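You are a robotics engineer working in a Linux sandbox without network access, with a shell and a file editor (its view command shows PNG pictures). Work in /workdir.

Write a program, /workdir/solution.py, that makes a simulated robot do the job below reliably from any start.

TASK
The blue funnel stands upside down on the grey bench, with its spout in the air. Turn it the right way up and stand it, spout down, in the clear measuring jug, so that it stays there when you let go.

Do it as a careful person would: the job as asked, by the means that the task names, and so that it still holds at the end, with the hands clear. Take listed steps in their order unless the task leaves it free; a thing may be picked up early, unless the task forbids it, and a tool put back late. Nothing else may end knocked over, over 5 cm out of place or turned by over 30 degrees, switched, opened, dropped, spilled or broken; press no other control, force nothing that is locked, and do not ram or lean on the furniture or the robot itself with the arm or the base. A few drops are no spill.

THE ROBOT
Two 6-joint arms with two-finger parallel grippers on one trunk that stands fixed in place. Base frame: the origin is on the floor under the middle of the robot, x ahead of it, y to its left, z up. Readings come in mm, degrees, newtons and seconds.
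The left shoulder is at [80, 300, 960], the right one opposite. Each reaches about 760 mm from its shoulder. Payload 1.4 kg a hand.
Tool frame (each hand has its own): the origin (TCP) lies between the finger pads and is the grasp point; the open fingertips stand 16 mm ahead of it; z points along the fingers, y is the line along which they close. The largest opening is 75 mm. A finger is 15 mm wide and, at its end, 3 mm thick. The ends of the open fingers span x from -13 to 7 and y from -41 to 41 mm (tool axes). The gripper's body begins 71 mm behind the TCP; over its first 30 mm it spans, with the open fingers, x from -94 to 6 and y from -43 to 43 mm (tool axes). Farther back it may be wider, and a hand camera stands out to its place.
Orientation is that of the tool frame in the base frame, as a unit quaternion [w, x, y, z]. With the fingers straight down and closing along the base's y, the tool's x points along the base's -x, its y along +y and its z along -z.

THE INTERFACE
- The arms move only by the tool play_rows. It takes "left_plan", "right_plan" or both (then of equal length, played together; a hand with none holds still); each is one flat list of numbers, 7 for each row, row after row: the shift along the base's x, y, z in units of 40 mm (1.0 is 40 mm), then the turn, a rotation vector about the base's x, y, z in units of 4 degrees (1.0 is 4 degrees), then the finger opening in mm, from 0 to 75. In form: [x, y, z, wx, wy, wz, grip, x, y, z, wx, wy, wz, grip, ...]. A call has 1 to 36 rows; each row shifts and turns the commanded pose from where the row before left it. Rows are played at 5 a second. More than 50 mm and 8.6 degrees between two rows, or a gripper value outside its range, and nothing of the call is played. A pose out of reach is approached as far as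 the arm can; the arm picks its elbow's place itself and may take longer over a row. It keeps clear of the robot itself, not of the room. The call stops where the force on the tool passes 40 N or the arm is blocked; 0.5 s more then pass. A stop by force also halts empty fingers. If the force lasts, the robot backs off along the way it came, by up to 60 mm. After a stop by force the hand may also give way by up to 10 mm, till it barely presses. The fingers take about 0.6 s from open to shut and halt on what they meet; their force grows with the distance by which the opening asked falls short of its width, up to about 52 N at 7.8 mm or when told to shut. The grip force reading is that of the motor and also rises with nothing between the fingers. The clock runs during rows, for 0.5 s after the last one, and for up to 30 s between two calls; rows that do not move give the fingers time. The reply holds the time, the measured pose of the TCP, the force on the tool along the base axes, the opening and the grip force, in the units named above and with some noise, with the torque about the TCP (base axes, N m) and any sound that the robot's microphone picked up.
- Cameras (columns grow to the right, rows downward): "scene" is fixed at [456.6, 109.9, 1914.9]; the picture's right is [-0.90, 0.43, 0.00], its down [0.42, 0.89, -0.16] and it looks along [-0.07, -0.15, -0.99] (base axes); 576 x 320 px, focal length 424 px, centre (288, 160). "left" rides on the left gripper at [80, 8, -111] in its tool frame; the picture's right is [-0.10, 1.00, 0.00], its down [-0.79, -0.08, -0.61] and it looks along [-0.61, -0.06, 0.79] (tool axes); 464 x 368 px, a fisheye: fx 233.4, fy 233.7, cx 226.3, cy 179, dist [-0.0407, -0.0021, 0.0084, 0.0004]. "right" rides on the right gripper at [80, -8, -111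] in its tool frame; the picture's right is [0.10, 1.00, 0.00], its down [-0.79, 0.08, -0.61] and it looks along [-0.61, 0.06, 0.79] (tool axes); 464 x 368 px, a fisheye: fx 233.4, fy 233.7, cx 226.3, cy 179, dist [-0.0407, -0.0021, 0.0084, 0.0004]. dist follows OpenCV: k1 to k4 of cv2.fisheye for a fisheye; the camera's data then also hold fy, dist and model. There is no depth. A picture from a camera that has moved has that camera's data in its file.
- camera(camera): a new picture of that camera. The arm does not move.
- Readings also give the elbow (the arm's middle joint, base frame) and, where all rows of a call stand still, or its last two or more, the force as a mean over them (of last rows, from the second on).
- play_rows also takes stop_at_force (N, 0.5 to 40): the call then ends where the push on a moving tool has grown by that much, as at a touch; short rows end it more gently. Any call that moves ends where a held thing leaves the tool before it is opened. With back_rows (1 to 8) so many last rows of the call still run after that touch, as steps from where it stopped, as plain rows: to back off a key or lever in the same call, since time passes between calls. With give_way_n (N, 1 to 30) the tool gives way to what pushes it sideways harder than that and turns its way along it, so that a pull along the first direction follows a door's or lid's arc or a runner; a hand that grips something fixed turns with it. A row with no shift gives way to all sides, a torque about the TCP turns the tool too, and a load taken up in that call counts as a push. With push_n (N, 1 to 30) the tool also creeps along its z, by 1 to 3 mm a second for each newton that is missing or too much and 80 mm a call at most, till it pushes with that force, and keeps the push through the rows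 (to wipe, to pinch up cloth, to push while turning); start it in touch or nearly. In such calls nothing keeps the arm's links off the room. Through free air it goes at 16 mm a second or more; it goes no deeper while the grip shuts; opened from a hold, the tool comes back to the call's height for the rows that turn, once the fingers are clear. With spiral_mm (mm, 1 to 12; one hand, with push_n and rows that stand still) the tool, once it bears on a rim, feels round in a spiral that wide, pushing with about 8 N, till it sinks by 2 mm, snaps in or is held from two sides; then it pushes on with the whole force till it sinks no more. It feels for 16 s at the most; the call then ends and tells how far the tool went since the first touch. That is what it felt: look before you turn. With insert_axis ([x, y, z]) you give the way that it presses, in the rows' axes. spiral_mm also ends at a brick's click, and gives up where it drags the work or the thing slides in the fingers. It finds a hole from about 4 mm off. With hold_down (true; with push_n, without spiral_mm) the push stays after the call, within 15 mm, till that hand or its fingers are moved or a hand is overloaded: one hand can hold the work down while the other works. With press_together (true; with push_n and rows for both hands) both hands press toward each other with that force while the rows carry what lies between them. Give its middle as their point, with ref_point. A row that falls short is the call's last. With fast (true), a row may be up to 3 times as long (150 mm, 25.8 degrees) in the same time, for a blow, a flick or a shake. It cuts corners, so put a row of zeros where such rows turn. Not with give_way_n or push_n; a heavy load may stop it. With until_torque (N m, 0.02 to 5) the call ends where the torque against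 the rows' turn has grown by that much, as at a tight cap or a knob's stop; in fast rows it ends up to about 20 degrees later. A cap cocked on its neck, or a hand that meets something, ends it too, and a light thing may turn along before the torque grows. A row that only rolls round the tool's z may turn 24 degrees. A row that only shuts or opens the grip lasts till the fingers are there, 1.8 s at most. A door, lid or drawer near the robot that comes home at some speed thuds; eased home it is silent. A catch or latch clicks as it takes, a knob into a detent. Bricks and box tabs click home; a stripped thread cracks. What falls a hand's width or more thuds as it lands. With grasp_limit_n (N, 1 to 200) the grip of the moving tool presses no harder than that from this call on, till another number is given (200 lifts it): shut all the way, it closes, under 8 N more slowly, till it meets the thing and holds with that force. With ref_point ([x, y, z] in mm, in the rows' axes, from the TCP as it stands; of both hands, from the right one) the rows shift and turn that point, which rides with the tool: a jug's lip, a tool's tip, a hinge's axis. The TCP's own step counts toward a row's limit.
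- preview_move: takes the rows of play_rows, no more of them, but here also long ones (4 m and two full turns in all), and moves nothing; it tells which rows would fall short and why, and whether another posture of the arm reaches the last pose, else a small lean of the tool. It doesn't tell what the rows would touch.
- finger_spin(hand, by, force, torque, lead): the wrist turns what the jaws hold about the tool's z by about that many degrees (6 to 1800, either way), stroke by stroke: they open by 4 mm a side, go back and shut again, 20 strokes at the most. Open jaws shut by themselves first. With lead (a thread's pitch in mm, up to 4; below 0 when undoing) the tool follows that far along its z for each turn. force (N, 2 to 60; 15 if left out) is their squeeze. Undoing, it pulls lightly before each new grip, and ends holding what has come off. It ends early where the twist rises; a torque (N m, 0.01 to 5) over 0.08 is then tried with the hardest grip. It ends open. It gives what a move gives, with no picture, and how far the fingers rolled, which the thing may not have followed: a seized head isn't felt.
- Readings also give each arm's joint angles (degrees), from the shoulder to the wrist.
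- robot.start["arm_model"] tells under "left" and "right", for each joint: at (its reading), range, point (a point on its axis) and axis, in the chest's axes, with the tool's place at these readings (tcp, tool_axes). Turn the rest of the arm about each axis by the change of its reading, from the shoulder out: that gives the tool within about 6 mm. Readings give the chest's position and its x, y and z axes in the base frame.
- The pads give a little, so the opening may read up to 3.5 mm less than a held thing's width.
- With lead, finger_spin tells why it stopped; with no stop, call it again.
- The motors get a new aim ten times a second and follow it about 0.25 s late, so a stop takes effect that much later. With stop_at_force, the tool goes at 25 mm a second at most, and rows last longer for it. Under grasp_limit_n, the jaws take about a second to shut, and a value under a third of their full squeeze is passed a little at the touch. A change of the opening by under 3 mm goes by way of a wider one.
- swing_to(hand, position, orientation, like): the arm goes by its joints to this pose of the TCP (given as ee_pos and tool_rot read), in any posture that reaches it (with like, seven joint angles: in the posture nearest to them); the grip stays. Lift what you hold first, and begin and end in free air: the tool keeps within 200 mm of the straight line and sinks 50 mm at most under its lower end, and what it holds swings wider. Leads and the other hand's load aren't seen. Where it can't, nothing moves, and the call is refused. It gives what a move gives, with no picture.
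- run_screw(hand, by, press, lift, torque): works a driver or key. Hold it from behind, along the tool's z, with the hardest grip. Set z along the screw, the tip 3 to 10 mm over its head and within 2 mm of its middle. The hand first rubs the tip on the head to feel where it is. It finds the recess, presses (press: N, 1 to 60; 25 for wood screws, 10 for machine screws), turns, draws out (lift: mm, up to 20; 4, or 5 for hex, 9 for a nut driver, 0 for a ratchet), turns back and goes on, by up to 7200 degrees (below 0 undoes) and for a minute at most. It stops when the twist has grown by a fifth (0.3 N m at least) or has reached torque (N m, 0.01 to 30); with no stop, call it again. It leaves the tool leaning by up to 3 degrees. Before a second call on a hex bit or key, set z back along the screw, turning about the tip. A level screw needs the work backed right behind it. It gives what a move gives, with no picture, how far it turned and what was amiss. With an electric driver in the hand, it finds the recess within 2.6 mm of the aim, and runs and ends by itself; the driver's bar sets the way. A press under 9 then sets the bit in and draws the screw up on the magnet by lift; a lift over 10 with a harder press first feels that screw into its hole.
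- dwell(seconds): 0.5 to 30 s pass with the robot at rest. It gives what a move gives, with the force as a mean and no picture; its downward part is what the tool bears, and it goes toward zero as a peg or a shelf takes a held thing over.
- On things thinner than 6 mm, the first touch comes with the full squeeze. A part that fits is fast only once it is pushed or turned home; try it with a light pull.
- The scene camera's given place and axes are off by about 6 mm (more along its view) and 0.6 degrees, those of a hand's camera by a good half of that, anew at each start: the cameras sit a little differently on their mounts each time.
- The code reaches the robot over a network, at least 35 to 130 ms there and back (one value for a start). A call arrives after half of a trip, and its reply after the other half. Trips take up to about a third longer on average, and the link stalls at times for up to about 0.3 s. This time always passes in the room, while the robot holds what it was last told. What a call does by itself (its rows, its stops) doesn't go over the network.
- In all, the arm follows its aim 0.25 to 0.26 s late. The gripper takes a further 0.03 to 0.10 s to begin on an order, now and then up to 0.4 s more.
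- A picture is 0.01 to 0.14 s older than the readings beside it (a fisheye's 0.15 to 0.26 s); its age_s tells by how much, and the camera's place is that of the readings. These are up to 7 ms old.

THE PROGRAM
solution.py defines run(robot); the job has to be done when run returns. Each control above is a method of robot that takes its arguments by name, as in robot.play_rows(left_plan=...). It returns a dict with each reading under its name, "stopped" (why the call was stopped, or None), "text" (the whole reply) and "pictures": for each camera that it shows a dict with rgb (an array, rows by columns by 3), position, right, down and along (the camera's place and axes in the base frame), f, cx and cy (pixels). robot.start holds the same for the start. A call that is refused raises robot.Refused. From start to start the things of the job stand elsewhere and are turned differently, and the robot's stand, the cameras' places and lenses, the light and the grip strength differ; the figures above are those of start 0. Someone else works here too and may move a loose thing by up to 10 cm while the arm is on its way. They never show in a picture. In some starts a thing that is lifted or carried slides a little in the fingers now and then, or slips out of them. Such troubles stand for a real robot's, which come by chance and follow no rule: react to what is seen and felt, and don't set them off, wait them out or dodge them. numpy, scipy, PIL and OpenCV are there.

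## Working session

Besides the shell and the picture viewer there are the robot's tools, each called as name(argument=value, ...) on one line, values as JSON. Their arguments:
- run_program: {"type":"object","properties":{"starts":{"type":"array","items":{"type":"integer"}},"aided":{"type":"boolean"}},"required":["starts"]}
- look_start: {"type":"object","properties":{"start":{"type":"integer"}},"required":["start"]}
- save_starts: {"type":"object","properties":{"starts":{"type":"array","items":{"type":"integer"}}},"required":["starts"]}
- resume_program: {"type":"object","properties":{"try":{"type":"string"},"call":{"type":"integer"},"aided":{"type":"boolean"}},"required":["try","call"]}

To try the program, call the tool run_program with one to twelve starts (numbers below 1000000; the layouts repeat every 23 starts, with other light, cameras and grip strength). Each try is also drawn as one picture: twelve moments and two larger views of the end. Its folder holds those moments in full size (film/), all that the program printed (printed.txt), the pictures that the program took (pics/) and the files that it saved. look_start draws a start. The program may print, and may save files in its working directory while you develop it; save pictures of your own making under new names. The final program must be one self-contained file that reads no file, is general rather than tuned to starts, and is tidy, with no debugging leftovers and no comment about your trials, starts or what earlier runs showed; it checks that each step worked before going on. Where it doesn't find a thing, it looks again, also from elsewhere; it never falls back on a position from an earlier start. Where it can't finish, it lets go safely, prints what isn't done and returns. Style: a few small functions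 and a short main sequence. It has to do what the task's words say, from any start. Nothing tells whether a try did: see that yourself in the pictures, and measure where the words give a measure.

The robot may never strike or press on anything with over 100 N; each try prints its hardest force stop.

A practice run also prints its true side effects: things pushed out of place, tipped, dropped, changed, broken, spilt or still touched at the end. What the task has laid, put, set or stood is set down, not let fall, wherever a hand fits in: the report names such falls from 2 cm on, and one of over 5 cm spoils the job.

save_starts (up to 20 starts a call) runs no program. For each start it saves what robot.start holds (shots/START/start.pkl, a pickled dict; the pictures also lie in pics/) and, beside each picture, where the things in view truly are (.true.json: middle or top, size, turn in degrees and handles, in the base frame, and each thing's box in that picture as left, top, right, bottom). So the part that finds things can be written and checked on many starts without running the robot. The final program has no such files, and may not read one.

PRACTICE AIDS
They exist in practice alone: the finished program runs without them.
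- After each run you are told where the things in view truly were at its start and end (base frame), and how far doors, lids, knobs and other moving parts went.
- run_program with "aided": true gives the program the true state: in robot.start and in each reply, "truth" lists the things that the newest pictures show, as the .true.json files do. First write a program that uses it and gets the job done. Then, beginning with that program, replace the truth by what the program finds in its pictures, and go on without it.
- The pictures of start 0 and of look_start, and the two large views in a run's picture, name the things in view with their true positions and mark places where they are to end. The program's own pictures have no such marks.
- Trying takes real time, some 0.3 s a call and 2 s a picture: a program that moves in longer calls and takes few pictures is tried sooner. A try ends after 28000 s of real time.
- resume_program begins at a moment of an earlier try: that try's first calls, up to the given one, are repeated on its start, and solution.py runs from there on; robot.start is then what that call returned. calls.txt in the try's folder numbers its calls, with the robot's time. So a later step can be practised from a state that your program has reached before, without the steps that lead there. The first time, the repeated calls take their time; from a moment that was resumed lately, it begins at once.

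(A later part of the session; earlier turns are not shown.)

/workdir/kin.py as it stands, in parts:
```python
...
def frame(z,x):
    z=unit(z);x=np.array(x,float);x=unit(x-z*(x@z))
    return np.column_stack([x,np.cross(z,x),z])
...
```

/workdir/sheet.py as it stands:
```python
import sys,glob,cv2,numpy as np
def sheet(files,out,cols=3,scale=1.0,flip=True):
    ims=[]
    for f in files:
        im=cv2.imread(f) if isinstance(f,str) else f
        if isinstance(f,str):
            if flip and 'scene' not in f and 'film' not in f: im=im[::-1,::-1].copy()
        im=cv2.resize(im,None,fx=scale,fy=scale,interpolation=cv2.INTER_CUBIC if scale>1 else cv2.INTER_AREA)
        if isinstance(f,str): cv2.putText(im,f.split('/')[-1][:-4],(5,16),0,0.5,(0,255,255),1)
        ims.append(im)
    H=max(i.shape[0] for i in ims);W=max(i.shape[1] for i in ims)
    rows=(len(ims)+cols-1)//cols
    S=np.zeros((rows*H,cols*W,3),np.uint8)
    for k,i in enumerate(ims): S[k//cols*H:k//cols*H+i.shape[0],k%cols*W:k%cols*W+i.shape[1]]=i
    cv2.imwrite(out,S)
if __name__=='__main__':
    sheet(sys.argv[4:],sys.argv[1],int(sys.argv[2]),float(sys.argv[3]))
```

View /workdir/pics/a.png

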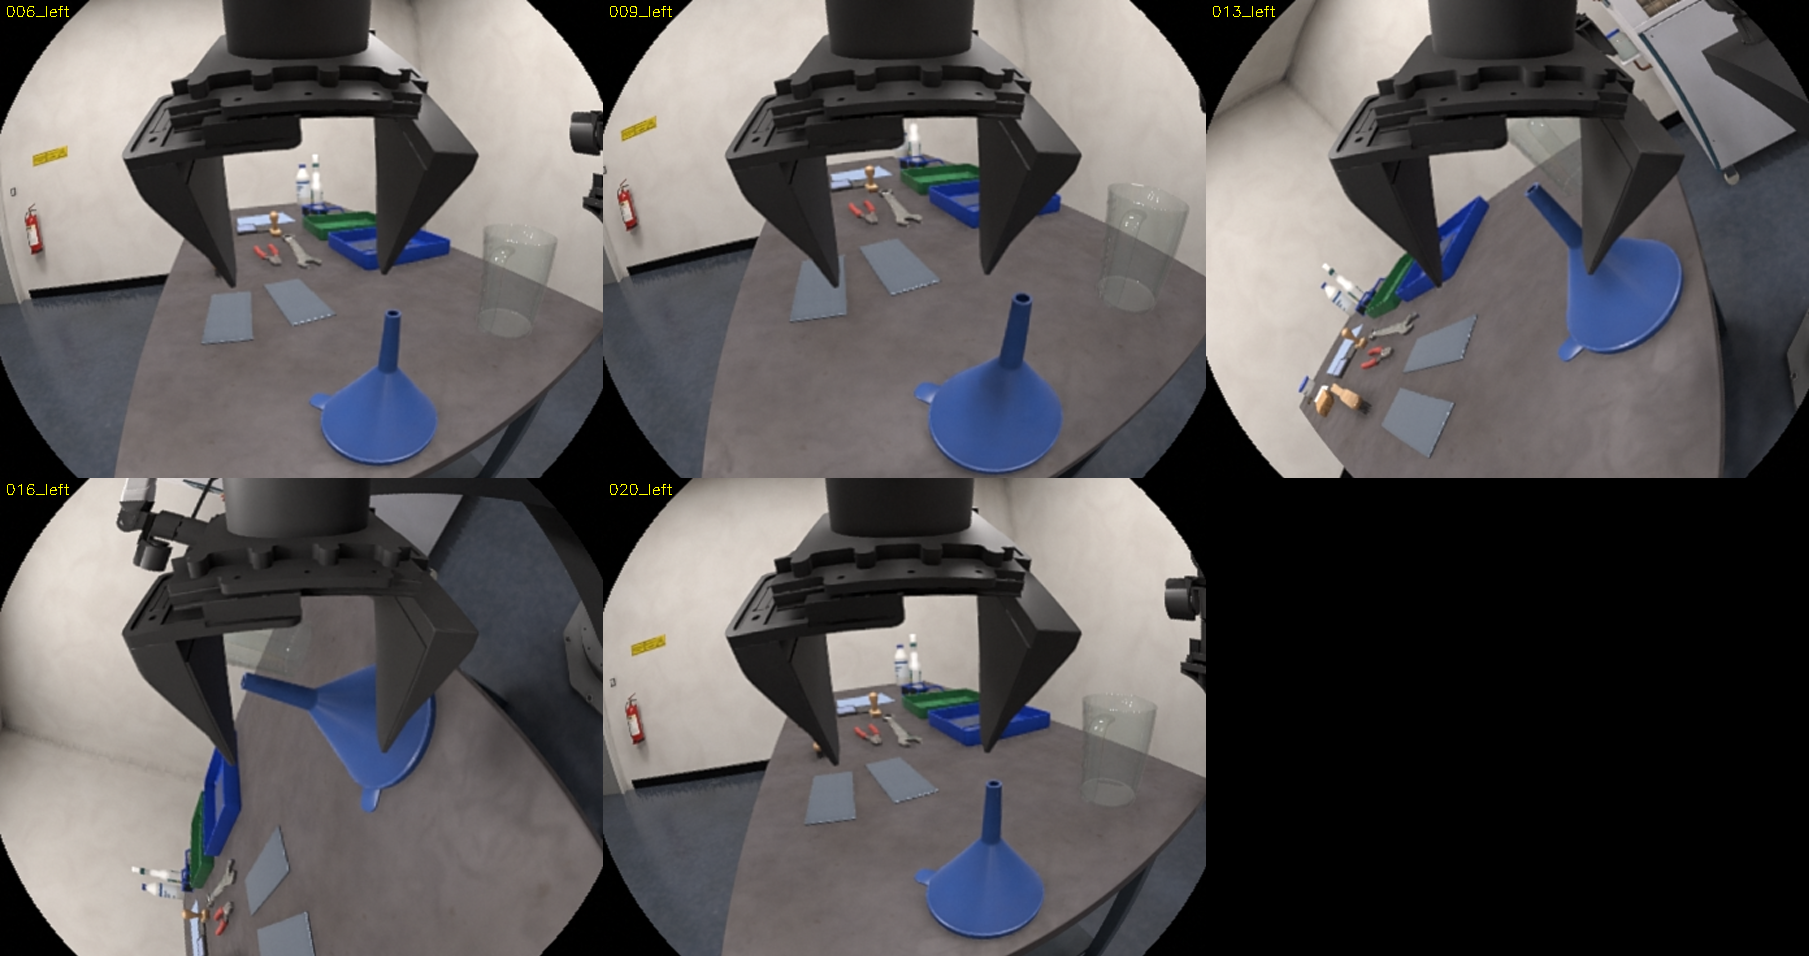

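View /workdir/pics/b.png

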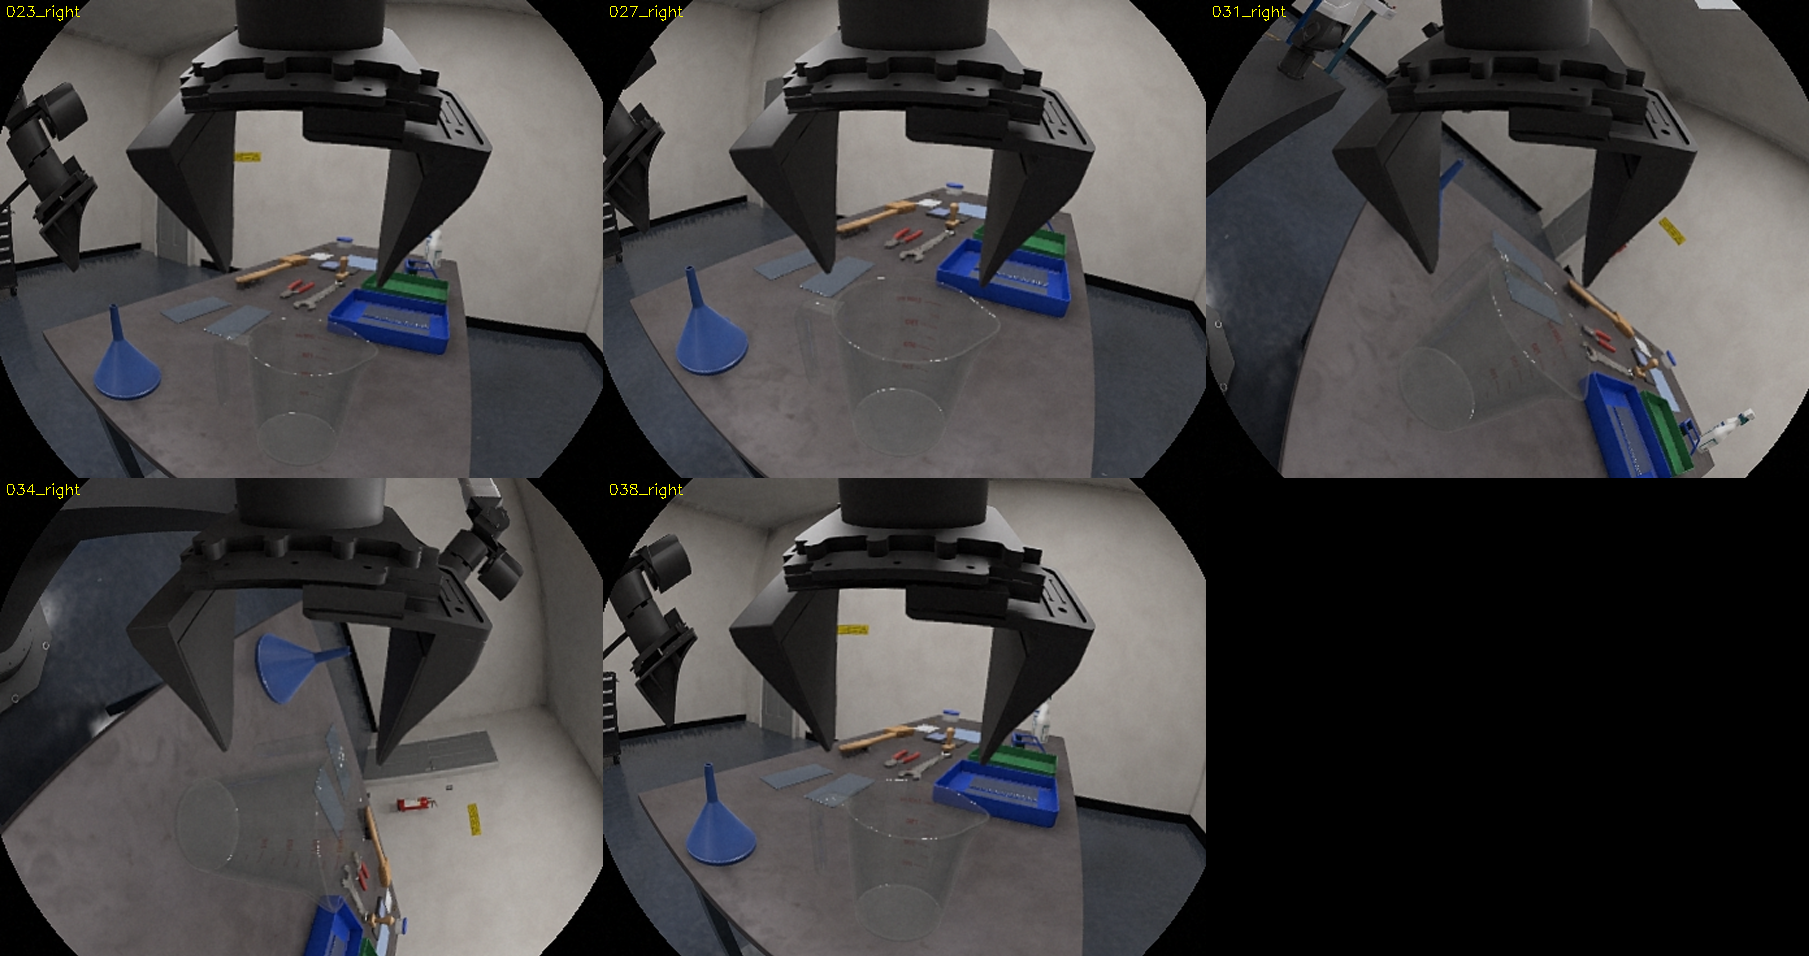

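```bash
cd /workdir; cat > vis.py <<'E'
import numpy as np, cv2, json, pickle
from kin import *
def axes(pic): return np.array([pic['right'],pic['down'],pic['along']],float)
def project(pic,P):
    v=(np.asarray(P,float)-pic['position'])@axes(pic).T
    if pic.get('model')=='fisheye':
        r=np.hypot(v[...,0],v[...,1])+1e-9; t=np.arctan2(r,v[...,2])
        k=t*np.polyval([*pic['dist'][::-1],1],t*t)/r
    else: k=1/v[...,2]
    return np.stack([pic['cx']-.5+pic['f']*k*v[...,0],pic['cy']-.5+pic.get('fy',pic['f'])*k*v[...,1]],-1)
def rays(pic,uv):
    uv=np.asarray(uv,float)
    x=(uv[...,0]+.5-pic['cx'])/pic['f'];y=(uv[...,1]+.5-pic['cy'])/pic.get('fy',pic['f'])
    d=np.hypot(x,y)+1e-9
    if pic.get('model')=='fisheye':
        t=d.copy()
        for _ in range(6): t=d/np.polyval([*pic['dist'][::-1],1],t*t)
    else: t=np.arctan(d)
    return np.stack([x/d*np.sin(t),y/d*np.sin(t),np.cos(t)],-1)@axes(pic)
def loadpic(path):
    p=json.load(open(path[:-4]+'.json'))
    p={k:(np.array(v) if isinstance(v,list) else v) for k,v in p.items()}
    p['rgb']=cv2.imread(path)[:,:,::-1].copy(); return p
def truth(s):
    T={}
    for c in ['scene','left','right']:
        for t in json.load(open(f'shots/{s}/pics/000_{c}.true.json'))['things']: T[t['name']]=t
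    f,j=T['funnel'],T['measuring jug']
    d=lambda y:np.array([np.cos(np.radians(y)),np.sin(np.radians(y)),0])
    F=np.array([*f['centre'][:2],850.])-10*d(f['yaw']); J=np.array([*j['centre'][:2],850.])-14.5*d(j['yaw'])
    return F,f['yaw'],J,j['yaw']
def start(s): return pickle.load(open(f'shots/{s}/start.pkl','rb'))
E
cat > t4.py <<'E'
from vis import *
np.set_printoptions(precision=2,suppress=True,linewidth=170)
for s in range(0,40,2):
    st=start(s);F,_,J,_=truth(s); pic=st['pictures']['scene']
    def col(P):
        uv=project(pic,P).round().astype(int); ok=(uv[:,0]>=0)&(uv[:,0]<576)&(uv[:,1]>=0)&(uv[:,1]<320)
        return np.median(pic['rgb'][uv[ok,1],uv[ok,0]],0)
    a=np.linspace(0,6.28,30);c=np.c_[np.cos(a),np.sin(a),0*a]
    f=col(F+30*c+[0,0,35]);b=col(F+90*c);j=col(J+45*c+[0,0,145])
    L=lambda c:np.log(c[2]/c[:2])
    print(s,f,L(f),b,L(b),j,L(j), {k:st['pictures']['left'][k] for k in('f','cx','cy')},st['pictures']['scene']['f'])
p=loadpic('runs/004_start0/pics/027_right.png');q=loadpic('runs/004_start0/pics/031_right.png')
out=[]
for p in(p,q):
    im=p['rgb'][::-1,::-1].astype(np.float32)[150:,100:350]
    l=np.log(im+8); g=l.mean(2); ch=l[...,1]-l[...,0]
    hp=g-cv2.GaussianBlur(g,(0,0),3)
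    out.append(np.hstack([np.clip(128+hp*1200,0,255),np.clip(128+(cv2.GaussianBlur(ch,(0,0),1)-np.median(ch))*1500,0,255)]))
cv2.imwrite('pics/a.png',cv2.resize(np.vstack(out),None,fx=2.4,fy=2.4,interpolation=cv2.INTER_CUBIC))
E
python3 t4.py
```

```text
0 [ 54.   81.  141.5] [0.96 0.56] [122.5 112.  111.5] [-0.09 -0.  ] [130.5 123.  120. ] [-0.08 -0.02] {'f': 233.4, 'cx': 226.3, 'cy': 179.0} 423.6
2 [ 93. 103. 104.] [0.11 0.01] [146.5 134.5 134. ] [-0.09 -0.  ] [153.  141.5 137.5] [-0.11 -0.03] {'f': 233.4, 'cx': 226.3, 'cy': 179.0} 439.6
4 [ 78.  122.5 208. ] [0.98 0.53] [158.5 159.  162.5] [0.02 0.02] [165.  168.5 171.5] [0.04 0.02] {'f': 233.4, 'cx': 226.3, 'cy': 179.0} 402.5
6 [ 57.   92.  159.5] [1.03 0.55] [119.  118.5 124. ] [0.04 0.05] [119.5 122.  126. ] [0.05 0.03] {'f': 233.4, 'cx': 226.3, 'cy': 179.0} 439.6
8 [ 65. 106. 185.] [1.05 0.56] [146.  148.  151.5] [0.04 0.02] [140.5 145.  147. ] [0.05 0.01] {'f': 233.4, 'cx': 226.3, 'cy': 179.0} 391.7
10 [ 66.5 104.  183. ] [1.01 0.57] [150.5 148.5 152.5] [0.01 0.03] [152.5 154.  156.5] [0.03 0.02] {'f': 233.4, 'cx': 226.3, 'cy': 179.0} 439.6
12 [ 58.   97.5 178.5] [1.12 0.6 ] [130.  138.5 145. ] [0.11 0.05] [124. 134. 140.] [0.12 0.04] {'f': 233.4, 'cx': 226.3, 'cy': 179.0} 439.6
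14 [ 57.   86.  146.5] [0.94 0.53] [121.  119.  125.5] [0.04 0.05] [141.5 141.5 147.5] [0.04 0.04] {'f': 233.4, 'cx': 226.3, 'cy': 179.0} 439.6
16 [ 62.5  95.  167.5] [0.99 0.57] [136.5 129.  132.5] [-0.03  0.03] [140.  134.5 136.5] [-0.03  0.01] {'f': 233.4, 'cx': 226.3, 'cy': 179.0} 438.9
18 [ 49.5  77.5 136. ] [1.01 0.56] [122.5 119.  121.5] [-0.01  0.02] [119.  118.  116.5] [-0.02 -0.01] {'f': 233.4, 'cx': 226.3, 'cy': 179.0} 439.6
20 [ 79.  122.  204.5] [0.95 0.52] [189.  182.  179.5] [-0.05 -0.01] [171.5 168.5 165.5] [-0.04 -0.02] {'f': 233.4, 'cx': 226.3, 'cy': 179.0} 402.4
22 [ 58.   94.5 165. ] [1.05 0.56] [129.  130.5 133. ] [0.03 0.02] [120.  124.5 127. ] [0.06 0.02] {'f': 233.4, 'cx': 226.3, 'cy': 179.0} 439.6
24 [ 57.5  97.5 171.5] [1.09 0.56] [125.5 136.  139. ] [0.1  0.02] [119.5 131.  132.5] [0.1  0.01] {'f': 233.4, 'cx': 226.3, 'cy': 179.0} 328.2
26 [ 47.  76. 136.] [1.06 0.58] [106.5 106.  106. ] [-0.  0.] [101.5 103.5 103.5] [0.02 0.  ] {'f': 233.4, 'cx': 226.3, 'cy': 179.0} 439.6
28 [ 66.  102.5 176. ] [0.98 0.54] [130. 126. 125.] [-0.04 -0.01] [146.  143.5 141.5] [-0.03 -0.01] {'f': 233.4, 'cx': 226.3, 'cy': 179.0} 387.1
30 [ 59.  91. 155.] [0.97 0.53] [134. 128. 127.] [-0.05 -0.01] [148.  145.5 144. ] [-0.03 -0.01] {'f': 233.4, 'cx': 226.3, 'cy': 179.0} 439.6
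32 [ 70.  102.  169.5] [0.88 0.51] [151.  138.  133.5] [-0.12 -0.03] [153.  143.  138.5] [-0.1  -0.03] {'f': 233.4, 'cx': 226.3, 'cy': 179.0} 439.6
34 [ 62. 100. 173.] [1.03 0.55] [142.  141.5 142.5] [0.   0.01] [130.5 132.5 131. ] [ 0.   -0.01] {'f': 233.4, 'cx': 226.3, 'cy': 179.0} 380.2
36 [ 72.  114.5 197. ] [1.01 0.54] [155.  155.5 160.5] [0.03 0.03] [142.5 145.  149. ] [0.04 0.03] {'f': 233.4, 'cx': 226.3, 'cy': 179.0} 439.6
38 [ 63.5 101.5 172. ] [1.   0.53] [145.  144.5 143. ] [-0.01 -0.01] [151.5 153.  150. ] [-0.01 -0.02] {'f': 233.4, 'cx': 226.3, 'cy': 179.0} 439.6[ WARN:0@0.949] global loadsave.cpp:1063 imwrite_ Unsupported depth image for selected encoder is fallbacked to CV_8U.
```

View /workdir/pics/a.png

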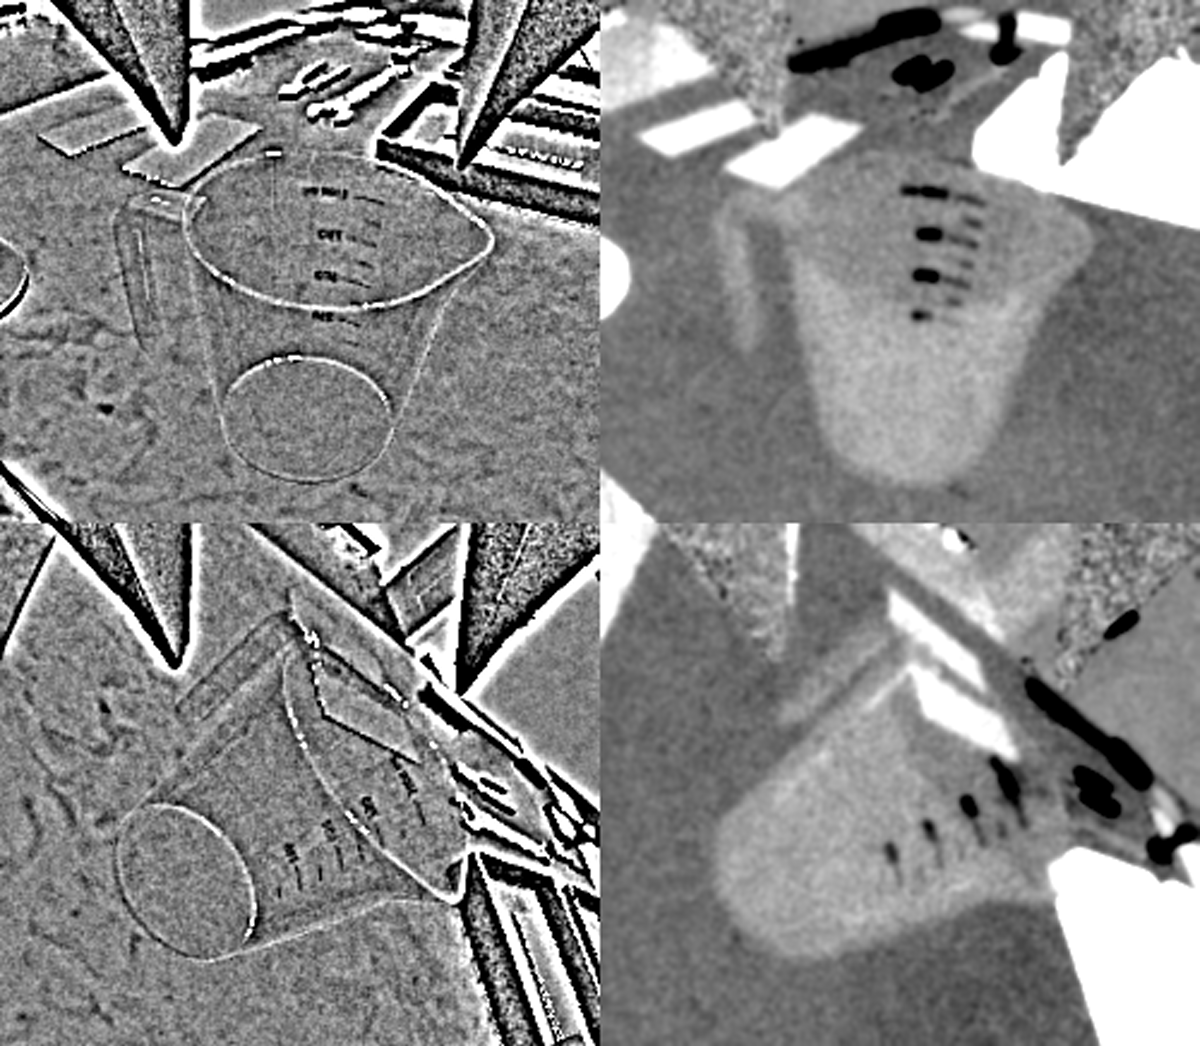

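```bash
cd /workdir; cat > t5.py <<'E'
from vis import *
from scipy.optimize import least_squares
from sheet import sheet
np.set_printoptions(precision=2,suppress=True,linewidth=170)
def blue(pic):
    im=cv2.GaussianBlur(pic['rgb'].astype(np.float32),(0,0),.6)
    lr=np.log((im[...,2]+6)/(im[...,0]+6))
    m=((lr>.55)&(lr<1.4)&(im[...,2]-im[...,0]>28)).astype(np.uint8)
    return cv2.morphologyEx(m,cv2.MORPH_OPEN,np.ones((3,3),np.uint8))
def edge(pic,P):
    m=blue(pic); n,lab=cv2.connectedComponents(m); u=project(pic,P).round().astype(int)
    ids=lab[max(0,u[1]-25):u[1]+25,max(0,u[0]-25):u[0]+25].ravel(); k=np.bincount(ids[ids>0]).argmax()
    m=cv2.resize((lab==k).astype(np.float32),None,fx=3,fy=3)>.5
    c=max(cv2.findContours(m.astype(np.uint8),0,1)[0],key=len)[::4,0]
    return (c+.5)/3-.5
A=np.linspace(0,2*np.pi,64,endpoint=False);CIR=np.c_[np.cos(A),np.sin(A),0*A]
def gap(pts,poly):
    h=poly[cv2.convexHull(poly.astype(np.float32),returnPoints=False)[:,0]]
    e=np.roll(h,-1,0)-h; n=np.c_[e[:,1],-e[:,0]]/np.linalg.norm(e,axis=1)[:,None]
    return (pts@n.T-(h*n).sum(1)).max(1)
pics=[loadpic(f'runs/004_start0/pics/{n}.png') for n in['006_left','009_left','013_left','020_left','027_right','034_right']]
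F0=np.array([435.5,137.4,850])
data=[]
for p in pics:
    e=edge(p,F0+[0,0,30]); V=frame(F0+[0,0,50]-p['position'],[0,0,1]); r=rays(p,e)@V
    data.append((p,V,r[:,:2]/r[:,2:]*p['f'],e))
def parts(x,sh):
    C=F0+x[:3]; R=Rot.from_rotvec(np.radians([x[3],x[4],0])).as_matrix()
    band,r2,zn,rn,rt=sh
    ring=lambda z,r:C+(CIR*r+[0,0,z])@R.T
    return [np.vstack([ring(0,57.5),ring(band,57.5)]),np.vstack([ring(band,r2),ring(zn,rn)]),np.vstack([ring(zn,rn),ring(125,rt)])]
def res(X):
    out=[]
    for i,(p,V,pts,e) in enumerate(data):
        g=[]
        for P in parts(X[5+5*i:10+5*i],X[:5]):
            v=(P-p['position'])@V; g.append(gap(pts,v[:,:2]/v[:,2:]*p['f']))
        out.append(np.min(g,0))
    return np.concatenate(out)
X=np.r_[4,56,68,9,6,np.zeros(5*len(data))]
for fs in(8,2,.7):
    X=least_squares(res,X,loss='cauchy',f_scale=fs,diff_step=None,x_scale=1).x
print(X[:5]);print(X[5:].reshape(-1,5));print(np.median(abs(res(X))))
ims=[]
for i,(p,V,pts,e) in enumerate(data):
    im=cv2.resize(p['rgb'][:,:,::-1],None,fx=3,fy=3,interpolation=cv2.INTER_CUBIC)
    for P in parts(X[5+5*i:10+5*i],X[:5]):
        for u in project(p,P): cv2.circle(im,tuple(((u+.5)*3).astype(int)),1,(0,255,255),-1)
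    for u in e: cv2.circle(im,tuple(((u+.5)*3).astype(int)),1,(0,0,255),-1)
    c=(e.mean(0)*3).astype(int); ims.append(cv2.getRectSubPix(im,(500,500),(float(c[0]),float(c[1])))[::-1,::-1])
sheet(ims,'pics/a.png',3)
E
time python3 t5.py
```

```text
[ 3.63 58.11 70.93  7.63  4.96]
[[ 20.02 -14.41   6.64  -0.36  -2.8 ]
 [ 16.9  -12.66   0.25  -0.6   -2.75]
 [  8.26 -17.83   9.08  -0.13  -2.34]
 [ 19.67 -12.9    6.81  -0.24  -2.41]
 [  4.98  24.11 -13.79  -4.88   3.95]
 [  4.09  22.91 -18.65  -6.04   4.2 ]]
0.37875122690119767
real	0m4.028s
user	0m6.699s
sys	0m0.156s
```

View /workdir/pics/a.png

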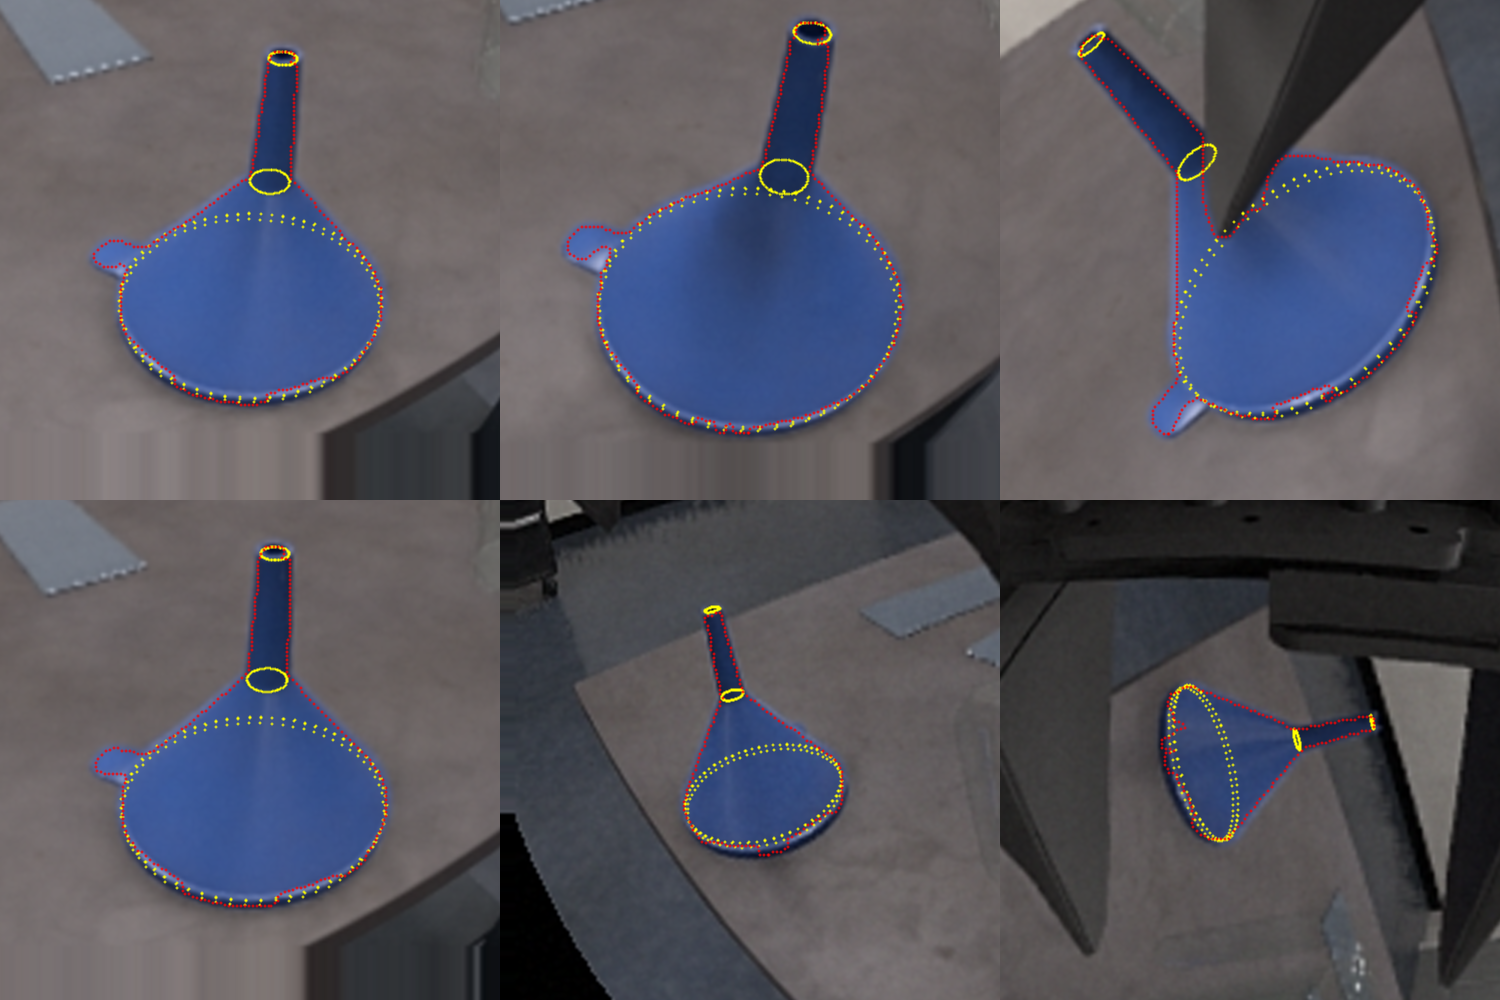

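```bash
cd /workdir; cat > t6.py <<'E'
from vis import *
from scipy.optimize import minimize
from scipy.ndimage import map_coordinates
from sheet import sheet
np.set_printoptions(precision=2,suppress=True,linewidth=170)
pics=[loadpic(f'runs/004_start0/pics/{n}.png') for n in['023_right','027_right','031_right','034_right','038_right']]
J0=np.array([499,-129,850.])
A=np.linspace(-np.pi,np.pi,120,endpoint=False)
def pts(x,sh):
    rr,lip,w,rb,zb,dz=sh
    R=Rot.from_rotvec(np.radians([x[3],x[4],0])).as_matrix()@Rot.from_euler('z',105+x[5],degrees=True).as_matrix()
    b=np.exp(-((np.pi-abs(A))/np.radians(w))**2)
    r=rr+lip*b
    rim=np.c_[r*np.cos(A),r*np.sin(A),144.5+dz*b]; base=np.c_[rb*np.cos(A),rb*np.sin(A),zb+0*A][::2]
    return np.vstack([rim,base])@R.T+J0+x[:3]
def feat(p,s):
    g=np.log(p['rgb'].astype(np.float32)+8).mean(2); g=cv2.GaussianBlur(g,(0,0),.6)
    r=np.clip((g-cv2.morphologyEx(g,cv2.MORPH_OPEN,np.ones((4,4),np.uint8)))/.08,0,1)
    r=np.clip((g-cv2.medianBlur(g,5))/.06,0,1)
    return cv2.GaussianBlur(r,(0,0),s)
def score(p,f,x,sh):
    u=project(p,pts(x,sh)); return map_coordinates(f,[u[:,1],u[:,0]],order=1).mean()
sh=np.array([59,12,20,45,3,0.]); rng=np.random.default_rng(0); X=[]
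for p in pics:
    x=np.array([5,20,-14,-4,3,0.]); f=feat(p,2)
    c=x+rng.normal(size=(6000,6))*[10,10,10,2,2,3]; x=c[np.argmax([score(p,f,k,sh) for k in c])]
    for s in(2,1):
        f=feat(p,s); x=minimize(lambda x:-score(p,f,x,sh),x,method='Powell').x
    X.append(x)
F=[feat(p,.8) for p in pics]
Z=np.r_[sh,np.ravel(X)]
def cost(Z):
    s=Z[:6].copy(); s[0]=59.2
    return -100*sum(score(p,f,Z[6+6*i:12+6*i],s) for i,(p,f) in enumerate(zip(pics,F)))
r=minimize(cost,Z,method='BFGS',options=dict(eps=.05));Z=r.x;Z[0]=59.2
print(Z.reshape(-1,6),r.fun)
ims=[]
for i,p in enumerate(pics):
    g=np.log(p['rgb'].astype(np.float32)+8).mean(2); g=np.clip(128+(g-cv2.GaussianBlur(g,(0,0),3))*1000,0,255).astype(np.uint8)
    im=cv2.resize(cv2.cvtColor(g,8),None,fx=3,fy=3,interpolation=cv2.INTER_CUBIC)
    e=project(p,pts(Z[6+6*i:12+6*i],Z[:6]))
    for u in e[::2]: cv2.circle(im,tuple(((u+.5)*3).astype(int)),1,(0,0,255),-1)
    c=((e.max(0)+e.min(0))/2*3).astype(int); ims.append(cv2.getRectSubPix(im,(520,520),(float(c[0]),float(c[1])))[::-1,::-1])
sheet(ims,'pics/a.png',3)
E
time python3 t6.py
```

```text
[[ 59.2   12.01  19.5   46.06   2.93   0.04]
 [ -2.37   6.01 -10.29   0.31   1.99  -0.02]
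 [ -2.66   5.38  -7.85   0.44   1.77  -0.47]
 [  0.11   8.44 -12.12  -5.64   5.99  -8.4 ]
 [  0.01   2.76 -14.98   0.22   1.72  -3.31]
 [ -2.48   4.89  -9.36   0.73   2.03   0.14]] -166.45392
real	0m6.642s
user	0m6.251s
sys	0m0.192s
```

View /workdir/pics/a.png

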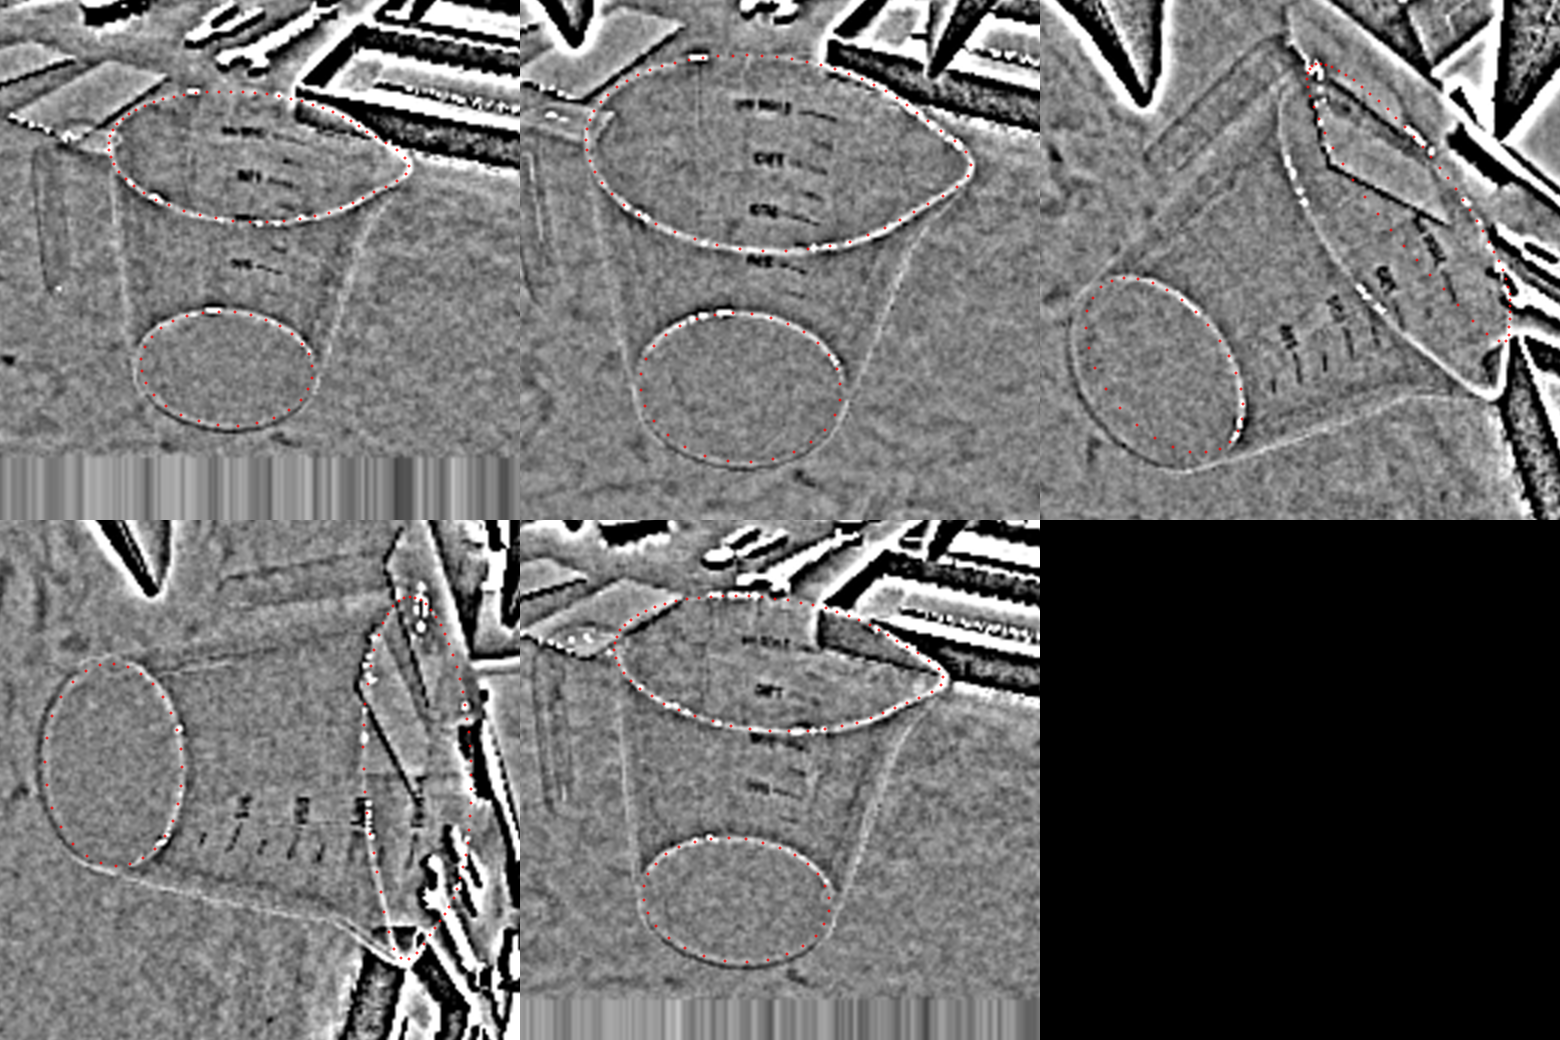

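```bash
cd /workdir; cat > t7.py <<'E'
from vis import *
from sheet import sheet
ims=[]
for s in [0,1,3,8,12,18,21,24,26,29,34,35]:
    p=start(s)['pictures']['scene']; l=np.log(p['rgb'].astype(np.float32)+8)
    t=cv2.GaussianBlur(l[...,1]-.72*l[...,0]-.28*l[...,2],(0,0),1)
    F,_,J,_=truth(s); u=project(p,(F+J)/2).astype(int); m=np.median(t[u[1]-10:u[1]+10,u[0]-10:u[0]+10])
    im=cv2.cvtColor(np.clip(128+(t-m)*3000,0,255).astype(np.uint8),8); cv2.putText(im,str(s),(5,20),0,0.7,(0,255,255),2)
    ims.append(im)
sheet(ims,'pics/a.png',3,0.9)
E
time python3 t7.py
```

```text
real	0m0.982s
user	0m0.563s
sys	0m0.190s
```

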